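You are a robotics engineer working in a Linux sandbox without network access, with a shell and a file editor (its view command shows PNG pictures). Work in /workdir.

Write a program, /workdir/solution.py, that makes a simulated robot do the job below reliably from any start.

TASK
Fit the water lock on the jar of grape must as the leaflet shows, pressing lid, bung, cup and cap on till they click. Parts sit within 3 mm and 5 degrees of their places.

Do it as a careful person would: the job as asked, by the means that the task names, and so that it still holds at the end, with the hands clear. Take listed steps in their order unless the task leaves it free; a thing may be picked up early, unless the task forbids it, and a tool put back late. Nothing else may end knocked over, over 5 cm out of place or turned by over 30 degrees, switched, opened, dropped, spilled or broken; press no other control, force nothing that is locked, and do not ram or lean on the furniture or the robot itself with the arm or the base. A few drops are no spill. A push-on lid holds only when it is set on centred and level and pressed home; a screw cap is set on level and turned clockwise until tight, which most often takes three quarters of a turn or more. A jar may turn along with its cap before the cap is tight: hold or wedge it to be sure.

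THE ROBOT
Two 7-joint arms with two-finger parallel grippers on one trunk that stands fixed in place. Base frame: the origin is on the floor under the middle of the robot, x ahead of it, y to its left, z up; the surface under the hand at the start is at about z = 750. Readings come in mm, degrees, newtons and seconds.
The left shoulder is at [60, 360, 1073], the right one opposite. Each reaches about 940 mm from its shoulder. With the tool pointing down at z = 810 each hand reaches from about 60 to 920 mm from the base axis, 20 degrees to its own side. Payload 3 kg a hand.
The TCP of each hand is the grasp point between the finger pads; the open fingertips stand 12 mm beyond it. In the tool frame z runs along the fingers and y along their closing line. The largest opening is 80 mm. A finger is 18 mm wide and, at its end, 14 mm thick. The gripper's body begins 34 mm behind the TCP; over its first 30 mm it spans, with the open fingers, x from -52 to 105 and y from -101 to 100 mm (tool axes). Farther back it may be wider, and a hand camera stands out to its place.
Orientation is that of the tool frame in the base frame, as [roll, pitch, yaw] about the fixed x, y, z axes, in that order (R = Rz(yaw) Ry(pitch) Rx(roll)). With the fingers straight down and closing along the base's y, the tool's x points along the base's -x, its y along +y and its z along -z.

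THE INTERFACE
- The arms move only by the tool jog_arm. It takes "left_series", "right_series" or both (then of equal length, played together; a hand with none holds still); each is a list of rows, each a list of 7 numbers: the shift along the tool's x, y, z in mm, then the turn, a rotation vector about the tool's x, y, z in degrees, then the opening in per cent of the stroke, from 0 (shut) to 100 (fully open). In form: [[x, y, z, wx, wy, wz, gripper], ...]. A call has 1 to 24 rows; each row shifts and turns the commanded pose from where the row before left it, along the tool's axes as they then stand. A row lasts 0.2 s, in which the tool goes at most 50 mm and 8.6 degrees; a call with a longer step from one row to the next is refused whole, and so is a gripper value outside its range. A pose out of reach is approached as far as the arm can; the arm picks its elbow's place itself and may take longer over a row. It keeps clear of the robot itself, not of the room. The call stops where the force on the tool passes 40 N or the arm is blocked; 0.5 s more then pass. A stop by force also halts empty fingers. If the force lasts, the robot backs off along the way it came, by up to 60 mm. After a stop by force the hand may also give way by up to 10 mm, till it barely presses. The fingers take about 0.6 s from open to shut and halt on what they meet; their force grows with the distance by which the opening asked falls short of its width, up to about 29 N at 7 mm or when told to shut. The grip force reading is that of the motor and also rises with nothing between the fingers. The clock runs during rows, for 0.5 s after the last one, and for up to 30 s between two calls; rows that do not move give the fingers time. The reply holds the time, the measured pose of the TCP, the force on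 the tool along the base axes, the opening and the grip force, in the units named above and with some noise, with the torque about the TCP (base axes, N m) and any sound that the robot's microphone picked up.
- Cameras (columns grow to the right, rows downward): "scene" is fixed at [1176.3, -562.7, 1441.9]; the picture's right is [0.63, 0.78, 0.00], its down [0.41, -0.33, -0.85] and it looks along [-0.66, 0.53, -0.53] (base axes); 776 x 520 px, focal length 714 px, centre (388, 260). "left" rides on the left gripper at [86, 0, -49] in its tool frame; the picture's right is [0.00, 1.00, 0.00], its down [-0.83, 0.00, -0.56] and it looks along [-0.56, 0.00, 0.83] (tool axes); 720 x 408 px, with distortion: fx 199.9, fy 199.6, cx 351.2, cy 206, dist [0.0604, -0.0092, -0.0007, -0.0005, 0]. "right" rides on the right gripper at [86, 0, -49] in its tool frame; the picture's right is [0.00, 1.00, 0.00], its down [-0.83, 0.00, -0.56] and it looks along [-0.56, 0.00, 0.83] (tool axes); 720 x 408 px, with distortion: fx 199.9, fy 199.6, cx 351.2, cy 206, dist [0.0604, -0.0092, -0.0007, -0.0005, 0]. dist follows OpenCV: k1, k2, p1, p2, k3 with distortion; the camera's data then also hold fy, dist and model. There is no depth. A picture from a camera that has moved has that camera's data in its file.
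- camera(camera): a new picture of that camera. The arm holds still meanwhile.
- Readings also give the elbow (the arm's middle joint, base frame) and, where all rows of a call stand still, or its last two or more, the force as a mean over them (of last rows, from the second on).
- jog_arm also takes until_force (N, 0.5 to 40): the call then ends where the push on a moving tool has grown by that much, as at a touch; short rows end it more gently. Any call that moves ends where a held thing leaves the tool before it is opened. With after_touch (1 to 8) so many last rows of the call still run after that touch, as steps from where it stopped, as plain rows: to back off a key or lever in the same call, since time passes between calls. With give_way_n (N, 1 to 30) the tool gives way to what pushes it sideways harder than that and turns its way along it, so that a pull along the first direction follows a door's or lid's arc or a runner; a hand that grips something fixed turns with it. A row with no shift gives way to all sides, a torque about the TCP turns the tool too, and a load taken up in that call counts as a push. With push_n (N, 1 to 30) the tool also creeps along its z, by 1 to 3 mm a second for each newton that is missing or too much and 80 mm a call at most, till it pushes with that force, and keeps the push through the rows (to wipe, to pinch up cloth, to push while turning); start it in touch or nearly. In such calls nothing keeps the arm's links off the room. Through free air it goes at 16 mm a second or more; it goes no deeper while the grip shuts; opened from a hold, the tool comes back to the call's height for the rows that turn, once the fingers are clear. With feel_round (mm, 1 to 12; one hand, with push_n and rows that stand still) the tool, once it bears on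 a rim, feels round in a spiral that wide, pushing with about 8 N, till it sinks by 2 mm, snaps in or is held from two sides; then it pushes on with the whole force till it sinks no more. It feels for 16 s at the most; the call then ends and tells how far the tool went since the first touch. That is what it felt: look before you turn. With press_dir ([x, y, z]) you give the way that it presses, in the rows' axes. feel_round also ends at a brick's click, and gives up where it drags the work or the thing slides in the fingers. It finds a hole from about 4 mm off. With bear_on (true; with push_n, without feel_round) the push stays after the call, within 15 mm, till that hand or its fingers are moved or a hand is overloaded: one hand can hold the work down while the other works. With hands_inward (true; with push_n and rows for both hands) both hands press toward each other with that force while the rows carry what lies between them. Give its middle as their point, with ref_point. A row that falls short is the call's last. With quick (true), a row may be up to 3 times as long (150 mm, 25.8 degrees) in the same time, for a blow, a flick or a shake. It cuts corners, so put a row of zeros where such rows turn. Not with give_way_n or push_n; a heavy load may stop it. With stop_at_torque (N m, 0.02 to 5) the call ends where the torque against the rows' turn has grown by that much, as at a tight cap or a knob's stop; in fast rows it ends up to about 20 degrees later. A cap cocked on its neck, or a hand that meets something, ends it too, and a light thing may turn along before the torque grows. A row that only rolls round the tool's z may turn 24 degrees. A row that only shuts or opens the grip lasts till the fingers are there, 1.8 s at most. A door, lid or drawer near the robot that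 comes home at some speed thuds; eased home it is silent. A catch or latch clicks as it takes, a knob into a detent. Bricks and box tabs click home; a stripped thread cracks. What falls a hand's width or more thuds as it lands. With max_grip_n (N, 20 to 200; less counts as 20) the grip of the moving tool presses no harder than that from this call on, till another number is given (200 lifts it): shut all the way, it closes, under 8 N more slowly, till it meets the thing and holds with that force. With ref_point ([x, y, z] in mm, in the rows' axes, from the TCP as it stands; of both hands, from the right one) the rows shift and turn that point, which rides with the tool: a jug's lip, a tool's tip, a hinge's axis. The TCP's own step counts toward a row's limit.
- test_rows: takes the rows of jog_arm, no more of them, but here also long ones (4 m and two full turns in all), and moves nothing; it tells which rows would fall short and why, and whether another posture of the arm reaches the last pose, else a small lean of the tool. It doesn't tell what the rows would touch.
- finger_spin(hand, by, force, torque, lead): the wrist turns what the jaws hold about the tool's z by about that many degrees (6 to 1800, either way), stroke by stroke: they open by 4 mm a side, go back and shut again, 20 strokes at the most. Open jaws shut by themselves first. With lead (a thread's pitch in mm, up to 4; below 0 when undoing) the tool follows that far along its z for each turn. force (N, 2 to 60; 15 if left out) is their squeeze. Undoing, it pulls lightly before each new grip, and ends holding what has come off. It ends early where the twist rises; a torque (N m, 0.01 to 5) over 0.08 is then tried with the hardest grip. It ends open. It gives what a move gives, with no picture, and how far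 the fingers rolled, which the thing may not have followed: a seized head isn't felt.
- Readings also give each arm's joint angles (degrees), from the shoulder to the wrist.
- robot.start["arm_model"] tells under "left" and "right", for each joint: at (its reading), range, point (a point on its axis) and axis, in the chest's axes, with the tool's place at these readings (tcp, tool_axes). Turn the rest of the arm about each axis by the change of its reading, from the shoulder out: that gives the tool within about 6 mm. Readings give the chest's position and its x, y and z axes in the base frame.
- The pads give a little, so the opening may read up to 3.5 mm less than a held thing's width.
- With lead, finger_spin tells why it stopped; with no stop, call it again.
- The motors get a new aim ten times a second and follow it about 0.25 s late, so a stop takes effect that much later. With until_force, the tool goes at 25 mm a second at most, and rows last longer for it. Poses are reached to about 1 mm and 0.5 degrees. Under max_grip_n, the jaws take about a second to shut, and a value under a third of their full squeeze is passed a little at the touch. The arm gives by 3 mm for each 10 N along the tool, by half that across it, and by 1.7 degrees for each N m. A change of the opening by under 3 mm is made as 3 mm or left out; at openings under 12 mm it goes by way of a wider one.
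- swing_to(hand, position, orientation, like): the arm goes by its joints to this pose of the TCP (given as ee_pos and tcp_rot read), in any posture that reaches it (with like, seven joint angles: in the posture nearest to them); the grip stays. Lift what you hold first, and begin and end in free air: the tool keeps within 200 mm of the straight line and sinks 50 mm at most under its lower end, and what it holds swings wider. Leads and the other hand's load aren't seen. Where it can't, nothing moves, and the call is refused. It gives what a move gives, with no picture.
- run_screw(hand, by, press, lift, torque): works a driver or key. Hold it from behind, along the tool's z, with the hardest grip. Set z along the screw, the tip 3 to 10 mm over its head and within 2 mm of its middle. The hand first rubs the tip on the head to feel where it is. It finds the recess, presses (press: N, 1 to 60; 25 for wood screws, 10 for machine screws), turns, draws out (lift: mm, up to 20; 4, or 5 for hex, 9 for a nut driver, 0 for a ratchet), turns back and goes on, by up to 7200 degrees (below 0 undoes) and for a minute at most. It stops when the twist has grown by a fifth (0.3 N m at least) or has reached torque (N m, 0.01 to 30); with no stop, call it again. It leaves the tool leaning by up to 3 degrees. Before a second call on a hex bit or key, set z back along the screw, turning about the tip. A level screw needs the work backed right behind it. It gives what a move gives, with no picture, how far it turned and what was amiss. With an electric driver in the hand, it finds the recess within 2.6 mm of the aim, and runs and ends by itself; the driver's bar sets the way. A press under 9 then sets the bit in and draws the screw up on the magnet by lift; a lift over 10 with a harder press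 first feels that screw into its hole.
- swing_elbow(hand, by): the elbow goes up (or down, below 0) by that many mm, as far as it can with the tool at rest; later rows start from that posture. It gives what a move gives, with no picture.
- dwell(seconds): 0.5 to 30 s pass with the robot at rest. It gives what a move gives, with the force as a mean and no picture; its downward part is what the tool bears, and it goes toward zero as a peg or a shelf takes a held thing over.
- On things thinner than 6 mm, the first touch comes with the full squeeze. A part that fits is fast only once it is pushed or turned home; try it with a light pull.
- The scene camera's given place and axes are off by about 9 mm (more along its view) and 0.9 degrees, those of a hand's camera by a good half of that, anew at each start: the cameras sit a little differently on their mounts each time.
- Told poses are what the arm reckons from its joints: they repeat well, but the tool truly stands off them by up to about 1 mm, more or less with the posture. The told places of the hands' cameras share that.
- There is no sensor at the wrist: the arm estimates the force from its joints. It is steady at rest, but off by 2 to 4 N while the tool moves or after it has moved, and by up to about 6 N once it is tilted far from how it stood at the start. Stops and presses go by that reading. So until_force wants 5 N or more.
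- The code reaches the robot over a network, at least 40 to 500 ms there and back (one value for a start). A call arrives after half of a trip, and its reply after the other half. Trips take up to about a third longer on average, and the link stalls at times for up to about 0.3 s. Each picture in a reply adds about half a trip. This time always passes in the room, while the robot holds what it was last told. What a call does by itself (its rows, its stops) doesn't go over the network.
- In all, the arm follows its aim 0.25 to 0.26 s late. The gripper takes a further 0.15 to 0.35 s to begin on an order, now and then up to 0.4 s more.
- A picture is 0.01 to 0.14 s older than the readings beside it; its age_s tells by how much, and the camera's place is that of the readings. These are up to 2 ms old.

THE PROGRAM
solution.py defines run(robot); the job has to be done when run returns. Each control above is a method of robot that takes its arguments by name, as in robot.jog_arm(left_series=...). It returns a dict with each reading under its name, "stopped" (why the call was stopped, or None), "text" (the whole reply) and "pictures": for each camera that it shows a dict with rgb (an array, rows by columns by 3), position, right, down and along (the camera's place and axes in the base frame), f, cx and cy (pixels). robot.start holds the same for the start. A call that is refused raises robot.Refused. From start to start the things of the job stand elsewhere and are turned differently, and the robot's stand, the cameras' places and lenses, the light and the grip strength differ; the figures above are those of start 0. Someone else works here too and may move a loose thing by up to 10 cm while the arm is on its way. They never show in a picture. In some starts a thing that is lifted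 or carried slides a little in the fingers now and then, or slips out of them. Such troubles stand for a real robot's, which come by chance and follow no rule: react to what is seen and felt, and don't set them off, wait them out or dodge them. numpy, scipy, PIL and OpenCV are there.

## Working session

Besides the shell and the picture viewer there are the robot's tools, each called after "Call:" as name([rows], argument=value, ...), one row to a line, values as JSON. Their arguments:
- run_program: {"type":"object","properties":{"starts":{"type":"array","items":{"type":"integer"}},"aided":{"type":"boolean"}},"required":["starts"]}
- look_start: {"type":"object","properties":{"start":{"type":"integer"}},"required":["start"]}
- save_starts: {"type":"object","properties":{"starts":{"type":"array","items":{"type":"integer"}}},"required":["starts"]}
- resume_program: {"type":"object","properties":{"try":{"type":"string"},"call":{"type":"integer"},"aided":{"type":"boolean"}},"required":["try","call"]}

Start 0 reads:
time_s: 0.0
left_ee_pos: [652.4, 232.3, 1100.4]
left_tcp_rot: [-180.0, 0.0, 179.9]
left_wrist_force: [0.0, 0.0, 0.0]
left_torque: [0.0, 0.0, 0.0]
left_finger_gap: 80.1
left_finger_force: 0.1
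left_joint angles: [7.2, 9.0, 5.3, 102.7, -0.9, 68.4, 12.7]
left_elbow: [187.9, 335.8, 1371.9]
right_ee_pos: [574.9, -236.8, 1097.5]
right_tcp_rot: [180.0, 0.0, -180.0]
right_wrist_force: [0.0, 0.0, 0.0]
right_torque: [0.0, 0.0, 0.0]
right_finger_gap: 80.1
right_finger_force: 0.0
right_joint angles: [8.3, -4.2, 5.1, 119.5, 0.4, 64.7, 13.2]
right_elbow: [117.0, -343.9, 1394.1]
chest position: [0.2, -0.1, 1072.9]
chest axes: [[1.0, -0.0004, 0.0], [0.0004, 1.0, 0.0], [0.0, 0.0, 1.0]]
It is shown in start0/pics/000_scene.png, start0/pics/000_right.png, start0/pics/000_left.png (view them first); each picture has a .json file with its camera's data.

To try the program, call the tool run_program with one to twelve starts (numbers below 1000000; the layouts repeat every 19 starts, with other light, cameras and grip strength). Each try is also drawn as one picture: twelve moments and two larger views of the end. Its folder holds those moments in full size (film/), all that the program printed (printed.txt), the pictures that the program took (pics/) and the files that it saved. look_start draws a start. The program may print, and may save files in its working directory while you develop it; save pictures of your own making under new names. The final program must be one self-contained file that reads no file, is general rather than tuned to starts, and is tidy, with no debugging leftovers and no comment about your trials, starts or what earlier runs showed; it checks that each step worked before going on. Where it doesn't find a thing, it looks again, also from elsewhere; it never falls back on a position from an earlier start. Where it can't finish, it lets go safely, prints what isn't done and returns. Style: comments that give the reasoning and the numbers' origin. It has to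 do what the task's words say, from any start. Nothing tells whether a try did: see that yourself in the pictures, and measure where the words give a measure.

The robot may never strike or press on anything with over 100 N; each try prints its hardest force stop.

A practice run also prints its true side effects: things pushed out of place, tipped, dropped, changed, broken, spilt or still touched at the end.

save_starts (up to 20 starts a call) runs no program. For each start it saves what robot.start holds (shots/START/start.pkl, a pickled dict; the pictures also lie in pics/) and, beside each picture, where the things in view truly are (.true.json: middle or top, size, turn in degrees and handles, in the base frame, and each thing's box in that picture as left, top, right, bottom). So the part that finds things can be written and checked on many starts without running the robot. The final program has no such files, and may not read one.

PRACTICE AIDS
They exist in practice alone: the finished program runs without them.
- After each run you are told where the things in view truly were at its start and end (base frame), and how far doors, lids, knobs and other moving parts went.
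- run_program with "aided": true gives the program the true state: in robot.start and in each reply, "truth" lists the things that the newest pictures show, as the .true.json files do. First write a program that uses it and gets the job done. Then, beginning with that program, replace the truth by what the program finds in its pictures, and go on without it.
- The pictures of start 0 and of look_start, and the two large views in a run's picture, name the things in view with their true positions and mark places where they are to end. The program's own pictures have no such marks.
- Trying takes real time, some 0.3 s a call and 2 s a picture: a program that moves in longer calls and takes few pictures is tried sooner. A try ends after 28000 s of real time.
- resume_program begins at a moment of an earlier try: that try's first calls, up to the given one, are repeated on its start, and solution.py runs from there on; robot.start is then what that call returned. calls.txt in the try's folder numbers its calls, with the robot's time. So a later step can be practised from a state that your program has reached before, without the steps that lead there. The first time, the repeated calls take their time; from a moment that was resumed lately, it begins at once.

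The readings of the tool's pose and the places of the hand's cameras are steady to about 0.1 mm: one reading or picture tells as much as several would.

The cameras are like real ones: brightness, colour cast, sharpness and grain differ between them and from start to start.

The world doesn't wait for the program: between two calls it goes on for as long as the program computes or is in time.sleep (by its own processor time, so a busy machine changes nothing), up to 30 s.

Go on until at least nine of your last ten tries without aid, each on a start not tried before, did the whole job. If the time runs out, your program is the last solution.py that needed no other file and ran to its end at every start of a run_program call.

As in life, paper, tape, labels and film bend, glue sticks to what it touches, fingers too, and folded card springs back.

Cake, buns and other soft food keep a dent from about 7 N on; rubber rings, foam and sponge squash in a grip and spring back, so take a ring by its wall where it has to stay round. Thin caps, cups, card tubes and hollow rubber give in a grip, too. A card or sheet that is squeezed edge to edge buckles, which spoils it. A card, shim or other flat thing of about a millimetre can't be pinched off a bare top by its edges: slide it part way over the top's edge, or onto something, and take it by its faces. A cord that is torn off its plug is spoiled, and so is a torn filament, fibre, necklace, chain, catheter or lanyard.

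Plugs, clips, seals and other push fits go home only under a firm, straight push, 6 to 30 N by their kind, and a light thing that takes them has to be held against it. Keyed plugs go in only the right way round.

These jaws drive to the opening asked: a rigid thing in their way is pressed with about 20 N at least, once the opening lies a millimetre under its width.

```bash
cd /workdir; ls -laR . | head -50; cat start0/pics/*.json; nproc; free -g; python3 -c "import sys, cv2, scipy, numpy; print(sys.version, cv2.__version__, scipy.__version__, numpy.__version__)"
```

```text
.:
total 16
drwxr-xr-x  4 agent agent 4096 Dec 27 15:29 .
drwxr-xr-x 22 root  root  4096 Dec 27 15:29 ..
drwxr-xr-x  2 agent agent 4096 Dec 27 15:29 pics
drwxr-xr-x  3 agent agent 4096 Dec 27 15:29 start0

./pics:
total 8
drwxr-xr-x 2 agent agent 4096 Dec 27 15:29 .
drwxr-xr-x 4 agent agent 4096 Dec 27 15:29 ..

./start0:
total 12
drwxr-xr-x 3 agent agent 4096 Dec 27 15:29 .
drwxr-xr-x 4 agent agent 4096 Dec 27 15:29 ..
drwxr-xr-x 2 agent agent 4096 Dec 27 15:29 pics

./start0/pics:
total 1288
drwxr-xr-x 2 agent agent   4096 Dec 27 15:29 .
drwxr-xr-x 3 agent agent   4096 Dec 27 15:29 ..
-rw-r--r-- 1 agent agent    271 Jan  1  1970 000_left.json
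-rw-r--r-- 1 agent agent 348381 Jan  1  1970 000_left.png
-rw-r--r-- 1 agent agent    273 Jan  1  1970 000_right.json
-rw-r--r-- 1 agent agent 399399 Jan  1  1970 000_right.png
-rw-r--r-- 1 agent agent    195 Jan  1  1970 000_scene.json
-rw-r--r-- 1 agent agent 543333 Jan  1  1970 000_scene.png
{"position": [566.6, 232.9, 1148.9], "right": [-0.0003, 1.0, 0.0004], "down": [0.8269, -0.0, 0.5624], "along": [0.5624, 0.0006, -0.8269], "f": 199.9, "cx": 351.2, "cy": 206.0, "fy": 199.6, "dist": [0.0604, -0.0092, -0.0007, -0.0005, 0], "model": "radial", "age_s": 0.027}{"position": [488.3, -236.7, 1146.3], "right": [-0.0011, 1.0, -0.0004], "down": [0.8272, 0.0012, 0.562], "along": [0.562, 0.0003, -0.8272], "f": 199.9, "cx": 351.2, "cy": 206.0, "fy": 199.6, "dist": [0.0604, -0.0092, -0.0007, -0.0005, 0], "model": "radial", "age_s": 0.021}{"position": [1176.3, -562.7, 1441.9], "right": [0.629, 0.7774, 0.0], "down": [0.4103, -0.332, -0.8494], "along": [-0.6603, 0.5342, -0.5278], "f": 714.3, "cx": 388.0, "cy": 260.0, "age_s": 0.093}2
               total        used        free      shared  buff/cache   available
Mem:               3           0           3           0           0           3
Swap:              0           0           0
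3.13.15 (main, Aug  5 2026, 12:25:43) [GCC 15.3.0] 4.12.0 1.16.1 2.3.5
```

View /workdir/start0/pics/000_scene.png

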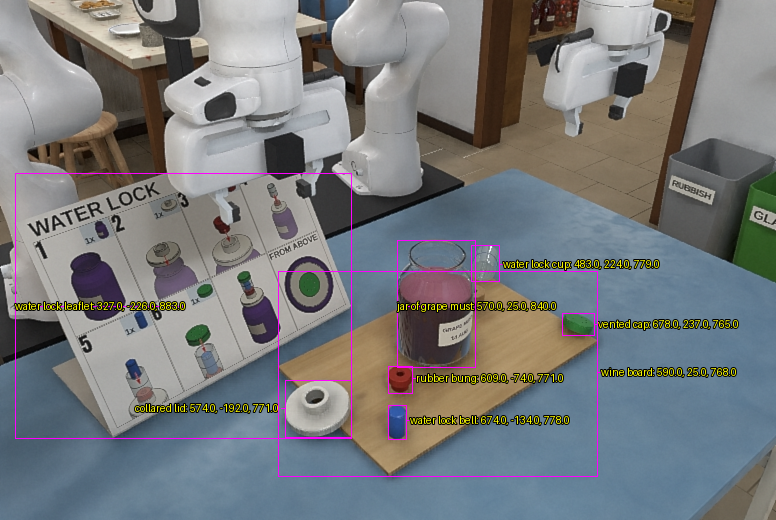

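View /workdir/start0/pics/000_right.png

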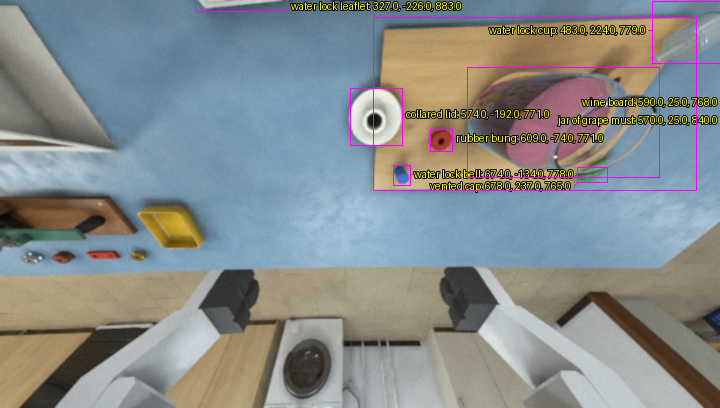

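View /workdir/start0/pics/000_left.png

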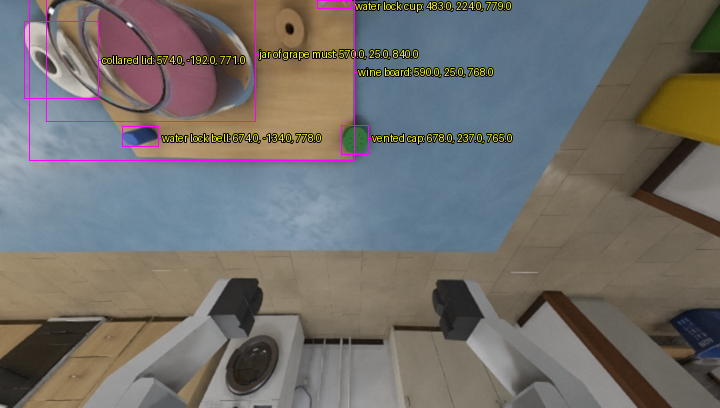

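Call:
save_starts(starts=[0,1,2,3,4,5,6,7,8,9,10,11,12,13,14,15,16,17,18])

```text
shots/0: start.pkl, pics/000_scene.true.json, pics/000_right.true.json, pics/000_left.true.json
shots/1: start.pkl, pics/000_scene.true.json, pics/000_right.true.json, pics/000_left.true.json
shots/2: start.pkl, pics/000_scene.true.json, pics/000_right.true.json, pics/000_left.true.json
shots/3: start.pkl, pics/000_scene.true.json, pics/000_right.true.json, pics/000_left.true.json
shots/4: start.pkl, pics/000_scene.true.json, pics/000_right.true.json, pics/000_left.true.json
shots/5: start.pkl, pics/000_scene.true.json, pics/000_right.true.json, pics/000_left.true.json
shots/6: start.pkl, pics/000_scene.true.json, pics/000_right.true.json, pics/000_left.true.json
shots/7: start.pkl, pics/000_scene.true.json, pics/000_right.true.json, pics/000_left.true.json
shots/8: start.pkl, pics/000_scene.true.json, pics/000_right.true.json, pics/000_left.true.json
shots/9: start.pkl, pics/000_scene.true.json, pics/000_right.true.json, pics/000_left.true.json
shots/10: start.pkl, pics/000_scene.true.json, pics/000_right.true.json, pics/000_left.true.json
shots/11: start.pkl, pics/000_scene.true.json, pics/000_right.true.json, pics/000_left.true.json
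shots/12: start.pkl, pics/000_scene.true.json, pics/000_right.true.json, pics/000_left.true.json
shots/13: start.pkl, pics/000_scene.true.json, pics/000_right.true.json, pics/000_left.true.json
shots/14: start.pkl, pics/000_scene.true.json, pics/000_right.true.json, pics/000_left.true.json
shots/15: start.pkl, pics/000_scene.true.json, pics/000_right.true.json, pics/000_left.true.json
shots/16: start.pkl, pics/000_scene.true.json, pics/000_right.true.json, pics/000_left.true.json
shots/17: start.pkl, pics/000_scene.true.json, pics/000_right.true.json, pics/000_left.true.json
shots/18: start.pkl, pics/000_scene.true.json, pics/000_right.true.json, pics/000_left.true.json
```

```bash
cd /workdir; ls -R shots/0; cat shots/0/pics/000_scene.true.json; echo; python3 -c "
import pickle
s=pickle.load(open('shots/0/start.pkl','rb'))
for k,v in s.items():
    if k=='pictures':
        for c,p in v.items(): print(c,{a:(b.shape if hasattr(b,'shape') else b) for a,b in p.items()})
    else: print(k,repr(v))
"
```

```text
shots/0:
pics
start.pkl

shots/0/pics:
000_left.json
000_left.png
000_left.true.json
000_right.json
000_right.png
000_right.true.json
000_scene.json
000_scene.png
000_scene.true.json
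{"time_s": 0.0, "things": [{"name": "water lock bell", "centre": [674.0, -134.0, 778.0], "size": [23.0, 23.0, 40.0], "yaw": -10.0, "tilt": 0, "foot_top_z": [758.0, 798.0], "box": [388, 405, 406, 439]}, {"name": "collared lid", "centre": [574.0, -192.0, 771.0], "size": [89.0, 89.0, 29.0], "yaw": -3.0, "tilt": 9, "foot_top_z": [750.0, 793.0], "box": [285, 380, 351, 437]}, {"name": "rubber bung", "centre": [609.0, -74.0, 771.0], "size": [34.0, 34.0, 26.0], "yaw": -29.0, "tilt": 0, "foot_top_z": [758.0, 784.0], "box": [388, 366, 412, 393]}, {"name": "water lock cup", "centre": [483.0, 224.0, 779.0], "size": [42.0, 42.0, 81.0], "yaw": 99.0, "tilt": 90, "foot_top_z": [758.0, 800.0], "box": [471, 245, 499, 281]}, {"name": "vented cap", "centre": [678.0, 237.0, 765.0], "size": [48.0, 48.0, 14.0], "yaw": -122.0, "tilt": 20, "foot_top_z": [747.0, 782.0], "box": [562, 313, 594, 335]}, {"name": "water lock leaflet", "centre": [327.0, -226.0, 883.0], "size": [420.0, 193.0, 265.0], "yaw": 95.0, "tilt": 0, "foot_top_z": [750.0, 1015.0], "box": [15, 173, 351, 438]}, {"name": "jar of grape must", "centre": [570.0, 25.0, 840.0], "size": [112.0, 112.0, 165.0], "yaw": 90.0, "tilt": 0, "foot_top_z": [758.0, 923.0], "box": [397, 240, 475, 367]}, {"name": "wine board", "centre": [590.0, 25.0, 768.0], "size": [420.0, 260.0, 36.0], "yaw": 90.0, "tilt": 0, "foot_top_z": [750.0, 786.0], "box": [278, 271, 597, 476]}]}
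stopped None
text 'time_s: 0.0\nleft_ee_pos: [652.4, 232.3, 1100.4]\nleft_tcp_rot: [-180.0, 0.0, 179.9]\nleft_wrist_force: [0.0, 0.0, 0.0]\nleft_torque: [0.0, 0.0, 0.0]\nleft_finger_gap: 80.1\nleft_finger_force: 0.1\nleft_joint angles: [7.2, 9.0, 5.3, 102.7, -0.9, 68.4, 12.7]\nleft_elbow: [187.9, 335.8, 1371.9]\nright_ee_pos: [574.9, -236.8, 1097.5]\nright_tcp_rot: [180.0, 0.0, -180.0]\nright_wrist_force: [0.0, 0.0, 0.0]\nright_torque: [0.0, 0.0, 0.0]\nright_finger_gap: 80.1\nright_finger_force: 0.0\nright_joint angles: [8.3, -4.2, 5.1, 119.5, 0.4, 64.7, 13.2]\nright_elbow: [117.0, -343.9, 1394.1]\nchest position: [0.2, -0.1, 1072.9]\nchest axes: [[1.0, -0.0004, 0.0], [0.0004, 1.0, 0.0], [0.0, 0.0, 1.0]]'
time_s 0.0
left_ee_pos [652.4, 232.3, 1100.4]
left_tcp_rot [-180.0, 0.0, 179.9]
left_wrist_force [0.0, 0.0, 0.0]
left_torque [0.0, 0.0, 0.0]
left_finger_gap 80.1
left_finger_force 0.1
left_joint angles [7.2, 9.0, 5.3, 102.7, -0.9, 68.4, 12.7]
left_elbow [187.9, 335.8, 1371.9]
right_ee_pos [574.9, -236.8, 1097.5]
right_tcp_rot [180.0, 0.0, -180.0]
right_wrist_force [0.0, 0.0, 0.0]
right_torque [0.0, 0.0, 0.0]
right_finger_gap 80.1
right_finger_force 0.0
right_joint angles [8.3, -4.2, 5.1, 119.5, 0.4, 64.7, 13.2]
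right_elbow [117.0, -343.9, 1394.1]
chest position [0.2, -0.1, 1072.9]
chest axes [[1.0, -0.0004, 0.0], [0.0004, 1.0, 0.0], [0.0, 0.0, 1.0]]
scene {'position': (3,), 'right': (3,), 'down': (3,), 'along': (3,), 'f': 714.3, 'cx': 388.0, 'cy': 260.0, 'age_s': 0.093, 'rgb': (520, 776, 3)}
right {'position': (3,), 'right': (3,), 'down': (3,), 'along': (3,), 'f': 199.9, 'cx': 351.2, 'cy': 206.0, 'fy': 199.6, 'dist': (5,), 'model': 'radial', 'age_s': 0.021, 'rgb': (408, 720, 3)}
left {'position': (3,), 'right': (3,), 'down': (3,), 'along': (3,), 'f': 199.9, 'cx': 351.2, 'cy': 206.0, 'fy': 199.6, 'dist': (5,), 'model': 'radial', 'age_s': 0.027, 'rgb': (408, 720, 3)}
arm_model {'left': {'at': [7.15, 8.95, 5.34, 102.72, -0.9, 68.39, 12.71], 'range': [[-164.0, 164.0], [-99.0, 99.0], [-164.0, 164.0], [6.0, 174.0], [-164.0, 164.0], [-33.0, 179.0], [-209.0, 119.0]], 'point': [[60.0, 360.0, 0.0], [60.0, 360.0, 0.0], [108.8, 353.9, 312.2], [188.3, 336.2, 299.4], [566.4, 251.9, 234.5], [566.4, 251.9, 234.5], [652.2, 232.5, 127.5]], 'axis': [[0.0, 0.0, -1.0], [0.1245, 0.9922, 0.0], [-0.1544, 0.0194, -0.9878], [0.2151, 0.9765, -0.0145], [-0.9067, 0.2052, 0.3686], [0.2208, 0.9753, 0.0002], [0.0003, -0.0002, 1.0]], 'slides': [False, False, False, False, False, False, False], 'tcp': [652.2, 232.5, 27.5], 'tool_axes': [[-1.0, 0.0009, 0.0003], [0.0009, 1.0, 0.0002], [-0.0003, 0.0002, -1.0]]}, 'right': {'at': [8.25, -4.2, 5.13, 119.49, 0.37, 64.73, 13.22], 'range': [[-164.0, 164.0], [-99.0, 99.0], [-164.0, 164.0], [6.0, 174.0], [-164.0, 164.0], [-33.0, 179.0], [-209.0, 119.0]], 'point': [[60.0, -360.0, 0.0], [60.0, -360.0, 0.0], [37.1, -363.3, 315.2], [117.2, -344.3, 321.2], [489.3, -256.4, 231.6], [489.3, -256.4, 231.6], [575.0, -236.4, 124.5]], 'axis': [[0.0, 0.0, 1.0], [-0.1436, 0.9896, 0.0],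 [-0.0724, -0.0105, 0.9973], [-0.2313, 0.9729, -0.0065], [0.8802, 0.2063, -0.4275], [-0.2286, 0.9735, -0.0007], [-0.0004, -0.0008, -1.0]], 'slides': [False, False, False, False, False, False, False], 'tcp': [574.9, -236.4, 24.5], 'tool_axes': [[-1.0, 0.0001, 0.0004], [0.0001, 1.0, -0.0008], [-0.0004, -0.0008, -1.0]]}}
```

```bash
cd /workdir; mkdir -p dev; python3 -c "
import json,glob
for i in range(19):
    T={}
    for c in ('scene','left','right'):
        for t in json.load(open(f'shots/{i}/pics/000_{c}.true.json'))['things']:
            T[t['name']]=t
    print('---',i)
    for n in sorted(T):
        t=T[n]; print('  ',n.ljust(22),t['centre'],t['size'],t['yaw'],t['tilt'],t['foot_top_z'], {k:v for k,v in t.items() if k not in ('name','centre','size','yaw','tilt','foot_top_z','box')} or '')
"
python3 -c "
import cv2,numpy as np
for g in range(5):
    ims=[]
    for i in range(g*4,min(19,g*4+4)):
        im=cv2.imread(f'/workdir/shots/{i}/pics/000_scene.png'); cv2.putText(im,str(i),(10,30),0,1,(0,0,255),2); ims.append(cv2.resize(im,(776,520)))
    while len(ims)<4: ims.append(ims[0]*0)
    cv2.imwrite(f'/workdir/dev/m{g}.png',np.vstack([np.hstack(ims[:2]),np.hstack(ims[2:])]))
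"
```

```text
--- 0
   collared lid           [574.0, -192.0, 771.0] [89.0, 89.0, 29.0] -3.0 9 [750.0, 793.0] 
   jar of grape must      [570.0, 25.0, 840.0] [112.0, 112.0, 165.0] 90.0 0 [758.0, 923.0] 
   rubber bung            [609.0, -74.0, 771.0] [34.0, 34.0, 26.0] -29.0 0 [758.0, 784.0] 
   vented cap             [678.0, 237.0, 765.0] [48.0, 48.0, 14.0] -122.0 20 [747.0, 782.0] 
   water lock bell        [674.0, -134.0, 778.0] [23.0, 23.0, 40.0] -10.0 0 [758.0, 798.0] 
   water lock cup         [483.0, 224.0, 779.0] [42.0, 42.0, 81.0] 99.0 90 [758.0, 800.0] 
   water lock leaflet     [327.0, -226.0, 883.0] [420.0, 193.0, 265.0] 95.0 0 [750.0, 1015.0] 
   wine board             [590.0, 25.0, 768.0] [420.0, 260.0, 36.0] 90.0 0 [750.0, 786.0] 
--- 1
   collared lid           [692.0, -229.0, 772.0] [89.0, 89.0, 29.0] -110.0 0 [758.0, 787.0] 
   jar of grape must      [670.0, -75.0, 840.0] [112.0, 112.0, 165.0] 90.0 0 [758.0, 923.0] 
   rubber bung            [789.0, -175.0, 771.0] [34.0, 34.0, 26.0] -2.0 0 [758.0, 784.0] 
   vented cap             [780.0, 80.0, 765.0] [48.0, 48.0, 14.0] -87.0 0 [758.0, 772.0] 
   water lock bell        [818.0, 21.0, 778.0] [23.0, 23.0, 40.0] 74.0 0 [758.0, 798.0] 
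   water lock cup         [605.0, 84.0, 779.0] [42.0, 42.0, 81.0] -118.0 90 [758.0, 800.0] 
   water lock leaflet     [441.0, -378.0, 883.0] [420.0, 193.0, 265.0] 91.0 0 [750.0, 1015.0] 
   wine board             [690.0, -75.0, 768.0] [420.0, 260.0, 36.0] 90.0 0 [750.0, 786.0] 
--- 2
   collared lid           [783.0, -210.0, 772.0] [89.0, 89.0, 29.0] -96.0 0 [758.0, 787.0] 
   jar of grape must      [670.0, -25.0, 840.0] [112.0, 112.0, 165.0] 90.0 0 [758.0, 923.0] 
   rubber bung            [772.0, -91.0, 771.0] [34.0, 34.0, 26.0] -135.0 0 [758.0, 784.0] 
   vented cap             [750.0, 82.0, 765.0] [48.0, 48.0, 14.0] 106.0 0 [758.0, 772.0] 
   water lock bell        [838.0, 193.0, 761.0] [23.0, 23.0, 40.0] -59.0 90 [747.0, 775.0] 
   water lock cup         [566.0, 87.0, 779.0] [42.0, 42.0, 81.0] -52.0 90 [758.0, 800.0] 
   water lock leaflet     [428.0, -282.0, 883.0] [420.0, 193.0, 265.0] 91.0 0 [750.0, 1015.0] 
   wine board             [690.0, -25.0, 768.0] [420.0, 260.0, 36.0] 90.0 0 [750.0, 786.0] 
--- 3
   collared lid           [560.0, -299.0, 772.0] [89.0, 89.0, 29.0] -36.0 0 [758.0, 787.0] 
   jar of grape must      [570.0, -125.0, 840.0] [112.0, 112.0, 165.0] 90.0 0 [758.0, 923.0] 
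   rubber bung            [630.0, -21.0, 771.0] [34.0, 34.0, 26.0] -172.0 0 [758.0, 784.0] 
   vented cap             [694.0, 0.0, 765.0] [48.0, 48.0, 14.0] 10.0 0 [758.0, 772.0] 
   water lock bell        [658.0, -316.0, 778.0] [23.0, 23.0, 40.0] 35.0 0 [758.0, 798.0] 
   water lock cup         [491.0, 74.0, 779.0] [42.0, 42.0, 81.0] 26.0 90 [758.0, 800.0] 
   water lock leaflet     [334.0, -359.0, 883.0] [420.0, 193.0, 265.0] 92.0 0 [750.0, 1015.0] 
--- 4
   collared lid           [585.0, -270.0, 772.0] [89.0, 89.0, 29.0] 90.0 0 [758.0, 787.0] 
   jar of grape must      [620.0, -125.0, 840.0] [112.0, 112.0, 165.0] 90.0 0 [758.0, 923.0] 
   rubber bung            [716.0, -184.0, 771.0] [34.0, 34.0, 26.0] -29.0 0 [758.0, 784.0] 
   vented cap             [768.0, -66.0, 765.0] [48.0, 48.0, 14.0] 26.0 0 [758.0, 772.0] 
   water lock bell        [798.0, -201.0, 761.0] [23.0, 23.0, 40.0] -90.0 90 [747.0, 775.0] 
   water lock cup         [607.0, 32.0, 779.0] [42.0, 42.0, 81.0] 154.0 90 [758.0, 800.0] 
   water lock leaflet     [365.0, -387.0, 883.0] [420.0, 193.0, 265.0] 87.0 0 [750.0, 1015.0] 
   wine board             [640.0, -125.0, 768.0] [420.0, 260.0, 36.0] 90.0 0 [750.0, 786.0] 
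--- 5
   collared lid           [682.0, -244.0, 772.0] [89.0, 89.0, 29.0] 126.0 0 [758.0, 787.0] 
   jar of grape must      [570.0, -75.0, 840.0] [112.0, 112.0, 165.0] 90.0 0 [758.0, 923.0] 
   rubber bung            [643.0, 16.0, 771.0] [34.0, 34.0, 26.0] 89.0 0 [758.0, 784.0] 
   vented cap             [699.0, 84.0, 765.0] [48.0, 48.0, 14.0] -23.0 0 [758.0, 772.0] 
   water lock bell        [678.0, -121.0, 778.0] [23.0, 23.0, 40.0] -70.0 0 [758.0, 798.0] 
   water lock cup         [512.0, 140.0, 779.0] [42.0, 42.0, 81.0] 117.0 90 [758.0, 800.0] 
   water lock leaflet     [323.0, -364.0, 883.0] [420.0, 193.0, 265.0] 86.0 0 [750.0, 1015.0] 
--- 6
   collared lid           [731.0, -187.0, 771.0] [89.0, 89.0, 29.0] 135.0 9 [747.0, 795.0] 
   jar of grape must      [570.0, -25.0, 840.0] [112.0, 112.0, 165.0] 90.0 0 [758.0, 923.0] 
   rubber bung            [621.0, -217.0, 771.0] [34.0, 34.0, 26.0] 39.0 0 [758.0, 784.0] 
   vented cap             [726.0, 13.0, 764.0] [48.0, 48.0, 14.0] -166.0 17 [748.0, 779.0] 
   water lock bell        [715.0, -70.0, 778.0] [23.0, 23.0, 40.0] 81.0 0 [758.0, 798.0] 
   water lock cup         [478.0, 186.0, 779.0] [42.0, 42.0, 81.0] -144.0 90 [758.0, 800.0] 
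   water lock leaflet     [338.0, -359.0, 883.0] [420.0, 193.0, 265.0] 92.0 0 [750.0, 1015.0] 
   wine board             [590.0, -25.0, 768.0] [420.0, 260.0, 36.0] 90.0 0 [750.0, 786.0] 
--- 7
   collared lid           [707.0, 107.0, 772.0] [89.0, 89.0, 29.0] -152.0 0 [758.0, 787.0] 
   jar of grape must      [680.0, -25.0, 840.0] [112.0, 112.0, 165.0] -90.0 0 [758.0, 923.0] 
   rubber bung            [559.0, 9.0, 771.0] [34.0, 34.0, 26.0] -43.0 0 [758.0, 784.0] 
   vented cap             [624.0, -133.0, 765.0] [48.0, 48.0, 14.0] 157.0 0 [758.0, 772.0] 
   water lock bell        [510.0, 167.0, 761.0] [23.0, 23.0, 40.0] -88.0 90 [745.0, 778.0] 
   water lock cup         [779.0, -117.0, 779.0] [42.0, 42.0, 81.0] -22.0 90 [758.0, 800.0] 
   wine board             [660.0, -25.0, 768.0] [420.0, 260.0, 36.0] -90.0 0 [750.0, 786.0] 
--- 8
   collared lid           [563.0, -284.0, 772.0] [89.0, 89.0, 29.0] -81.0 0 [758.0, 787.0] 
   jar of grape must      [570.0, -75.0, 840.0] [112.0, 112.0, 165.0] 90.0 0 [758.0, 923.0] 
   rubber bung            [635.0, 38.0, 771.0] [34.0, 34.0, 26.0] 103.0 0 [758.0, 784.0] 
   vented cap             [679.0, -29.0, 765.0] [48.0, 48.0, 14.0] -111.0 0 [758.0, 772.0] 
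   water lock bell        [715.0, -200.0, 778.0] [23.0, 23.0, 40.0] 178.0 0 [758.0, 798.0] 
   water lock cup         [517.0, 87.0, 779.0] [42.0, 42.0, 81.0] -77.0 90 [757.0, 801.0] 
   water lock leaflet     [319.0, -369.0, 883.0] [420.0, 193.0, 265.0] 92.0 0 [750.0, 1015.0] 
   wine board             [590.0, -75.0, 768.0] [420.0, 260.0, 36.0] 90.0 0 [750.0, 786.0] 
--- 9
   collared lid           [678.0, 160.0, 772.0] [89.0, 89.0, 29.0] -85.0 0 [758.0, 787.0] 
   jar of grape must      [680.0, -25.0, 840.0] [112.0, 112.0, 165.0] -90.0 0 [758.0, 923.0] 
   rubber bung            [609.0, -167.0, 771.0] [34.0, 34.0, 26.0] -22.0 0 [758.0, 784.0] 
   vented cap             [523.0, -122.0, 763.0] [48.0, 48.0, 14.0] -142.0 16 [747.0, 779.0] 
   water lock bell        [533.0, 112.0, 778.0] [23.0, 23.0, 40.0] 51.0 0 [758.0, 798.0] 
   water lock cup         [759.0, -168.0, 779.0] [42.0, 42.0, 81.0] -175.0 90 [758.0, 800.0] 
   wine board             [660.0, -25.0, 768.0] [420.0, 260.0, 36.0] -90.0 0 [750.0, 786.0] 
--- 10
   collared lid           [559.0, -276.0, 772.0] [89.0, 89.0, 29.0] 141.0 0 [758.0, 787.0] 
   jar of grape must      [570.0, -75.0, 840.0] [112.0, 112.0, 165.0] 90.0 0 [758.0, 923.0] 
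   rubber bung            [663.0, -145.0, 771.0] [34.0, 34.0, 26.0] 161.0 0 [758.0, 784.0] 
   vented cap             [630.0, 95.0, 765.0] [48.0, 48.0, 14.0] 90.0 0 [758.0, 772.0] 
   water lock bell        [715.0, 168.0, 761.0] [23.0, 23.0, 40.0] 177.0 90 [748.0, 775.0] 
   water lock cup         [567.0, 162.0, 773.0] [42.0, 42.0, 81.0] 125.0 78 [740.0, 806.0] 
   water lock leaflet     [306.0, -342.0, 883.0] [420.0, 193.0, 265.0] 90.0 0 [750.0, 1015.0] 
   wine board             [590.0, -75.0, 768.0] [420.0, 260.0, 36.0] 90.0 0 [750.0, 786.0] 
--- 11
   collared lid           [731.0, 158.0, 772.0] [89.0, 89.0, 29.0] 177.0 0 [758.0, 787.0] 
   jar of grape must      [780.0, -25.0, 840.0] [112.0, 112.0, 165.0] -90.0 0 [758.0, 923.0] 
   rubber bung            [648.0, 56.0, 771.0] [34.0, 34.0, 26.0] -78.0 0 [758.0, 784.0] 
   vented cap             [647.0, -116.0, 765.0] [48.0, 48.0, 14.0] 12.0 0 [758.0, 772.0] 
   water lock bell        [735.0, 68.0, 778.0] [23.0, 23.0, 40.0] -177.0 0 [758.0, 798.0] 
   water lock cup         [774.0, -190.0, 779.0] [42.0, 42.0, 81.0] 45.0 90 [758.0, 800.0] 
--- 12
   collared lid           [553.0, -209.0, 772.0] [89.0, 89.0, 29.0] 78.0 0 [758.0, 787.0] 
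   jar of grape must      [570.0, -25.0, 840.0] [112.0, 112.0, 165.0] 90.0 0 [758.0, 923.0] 
   rubber bung            [689.0, -135.0, 771.0] [34.0, 34.0, 26.0] -53.0 0 [758.0, 784.0] 
   vented cap             [707.0, 114.0, 765.0] [48.0, 48.0, 14.0] 63.0 0 [758.0, 772.0] 
   water lock bell        [708.0, -60.0, 778.0] [23.0, 23.0, 40.0] 66.0 0 [758.0, 798.0] 
   water lock cup         [486.0, 114.0, 779.0] [42.0, 42.0, 81.0] -178.0 90 [754.0, 803.0] 
   water lock leaflet     [328.0, -274.0, 883.0] [420.0, 193.0, 265.0] 87.0 0 [750.0, 1015.0] 
   wine board             [590.0, -25.0, 768.0] [420.0, 260.0, 36.0] 90.0 0 [750.0, 786.0] 
--- 13
   collared lid           [704.0, 184.0, 772.0] [89.0, 89.0, 29.0] -116.0 0 [758.0, 787.0] 
   jar of grape must      [680.0, -25.0, 840.0] [112.0, 112.0, 165.0] -90.0 0 [758.0, 923.0] 
   rubber bung            [514.0, -47.0, 765.0] [34.0, 34.0, 26.0] 107.0 72 [738.0, 792.0] 
   vented cap             [639.0, -152.0, 765.0] [48.0, 48.0, 14.0] -89.0 0 [758.0, 772.0] 
   water lock bell        [531.0, 54.0, 778.0] [23.0, 23.0, 40.0] 102.0 0 [758.0, 798.0] 
   water lock cup         [765.0, -158.0, 779.0] [42.0, 42.0, 81.0] -151.0 90 [758.0, 800.0] 
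   wine board             [660.0, -25.0, 768.0] [420.0, 260.0, 36.0] -90.0 0 [750.0, 786.0] 
--- 14
   collared lid           [551.0, -246.0, 771.0] [89.0, 89.0, 29.0] -93.0 9 [750.0, 793.0] 
   jar of grape must      [570.0, -25.0, 840.0] [112.0, 112.0, 165.0] 90.0 0 [758.0, 923.0] 
   rubber bung            [547.0, -155.0, 771.0] [34.0, 34.0, 26.0] 29.0 0 [758.0, 784.0] 
   vented cap             [671.0, -38.0, 765.0] [48.0, 48.0, 14.0] 108.0 0 [758.0, 772.0] 
   water lock bell        [626.0, 108.0, 778.0] [23.0, 23.0, 40.0] -88.0 0 [758.0, 798.0] 
   water lock cup         [462.0, 164.0, 779.0] [42.0, 42.0, 81.0] -85.0 89 [753.0, 804.0] 
   water lock leaflet     [324.0, -361.0, 883.0] [420.0, 193.0, 265.0] 91.0 0 [750.0, 1015.0] 
   wine board             [590.0, -25.0, 768.0] [420.0, 260.0, 36.0] 90.0 0 [750.0, 786.0] 
--- 15
   collared lid           [583.0, -221.0, 772.0] [89.0, 89.0, 29.0] 151.0 0 [758.0, 787.0] 
   jar of grape must      [620.0, -25.0, 840.0] [112.0, 112.0, 165.0] 90.0 0 [758.0, 923.0] 
   rubber bung            [719.0, -210.0, 771.0] [34.0, 34.0, 26.0] 5.0 0 [758.0, 784.0] 
   vented cap             [659.0, 151.0, 765.0] [48.0, 48.0, 14.0] 71.0 0 [758.0, 772.0] 
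   water lock bell        [689.0, 88.0, 778.0] [23.0, 23.0, 40.0] 29.0 0 [758.0, 798.0] 
   water lock cup         [606.0, 291.0, 771.0] [42.0, 42.0, 81.0] -113.0 90 [744.0, 798.0] 
   water lock leaflet     [382.0, -298.0, 883.0] [420.0, 193.0, 265.0] 94.0 0 [750.0, 1015.0] 
   wine board             [640.0, -25.0, 768.0] [420.0, 260.0, 36.0] 90.0 0 [750.0, 786.0] 
--- 16
   collared lid           [587.0, -333.0, 772.0] [89.0, 89.0, 29.0] 3.0 0 [758.0, 787.0] 
   jar of grape must      [570.0, -125.0, 840.0] [112.0, 112.0, 165.0] 90.0 0 [758.0, 923.0] 
   rubber bung            [661.0, -234.0, 771.0] [34.0, 34.0, 26.0] -134.0 0 [758.0, 784.0] 
   vented cap             [643.0, 89.0, 764.0] [48.0, 48.0, 14.0] -48.0 18 [747.0, 781.0] 
   water lock bell        [744.0, 84.0, 761.0] [23.0, 23.0, 40.0] 104.0 90 [747.0, 775.0] 
   water lock cup         [530.0, 114.0, 773.0] [42.0, 42.0, 81.0] 125.0 79 [740.0, 806.0] 
   water lock leaflet     [335.0, -456.0, 883.0] [420.0, 193.0, 265.0] 89.0 0 [750.0, 1015.0] 
   wine board             [590.0, -125.0, 768.0] [420.0, 260.0, 36.0] 90.0 0 [750.0, 786.0] 
--- 17
   collared lid           [693.0, 148.0, 772.0] [89.0, 89.0, 29.0] 161.0 0 [758.0, 787.0] 
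   jar of grape must      [680.0, -25.0, 840.0] [112.0, 112.0, 165.0] -90.0 0 [758.0, 923.0] 
   rubber bung            [504.0, 143.0, 765.0] [34.0, 34.0, 26.0] -80.0 72 [738.0, 792.0] 
   vented cap             [520.0, -145.0, 763.0] [48.0, 48.0, 14.0] 86.0 14 [749.0, 776.0] 
   water lock bell        [595.0, -3.0, 778.0] [23.0, 23.0, 40.0] -110.0 0 [758.0, 798.0] 
   water lock cup         [779.0, -198.0, 779.0] [42.0, 42.0, 81.0] 34.0 90 [758.0, 800.0] 
   wine board             [660.0, -25.0, 768.0] [420.0, 260.0, 36.0] -90.0 0 [750.0, 786.0] 
--- 18
   collared lid           [702.0, 176.0, 772.0] [89.0, 89.0, 29.0] -178.0 0 [758.0, 787.0] 
   jar of grape must      [680.0, -25.0, 840.0] [112.0, 112.0, 165.0] -90.0 0 [758.0, 923.0] 
   rubber bung            [553.0, 179.0, 771.0] [34.0, 34.0, 26.0] -180.0 0 [758.0, 784.0] 
   vented cap             [540.0, 118.0, 765.0] [48.0, 48.0, 14.0] -162.0 0 [758.0, 772.0] 
   water lock bell        [645.0, -193.0, 778.0] [23.0, 23.0, 40.0] 72.0 0 [758.0, 798.0] 
   water lock cup         [848.0, -205.0, 771.0] [42.0, 42.0, 81.0] 121.0 90 [749.0, 793.0] 
   wine board             [660.0, -25.0, 768.0] [420.0, 260.0, 36.0] -90.0 0 [750.0, 786.0] 
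```

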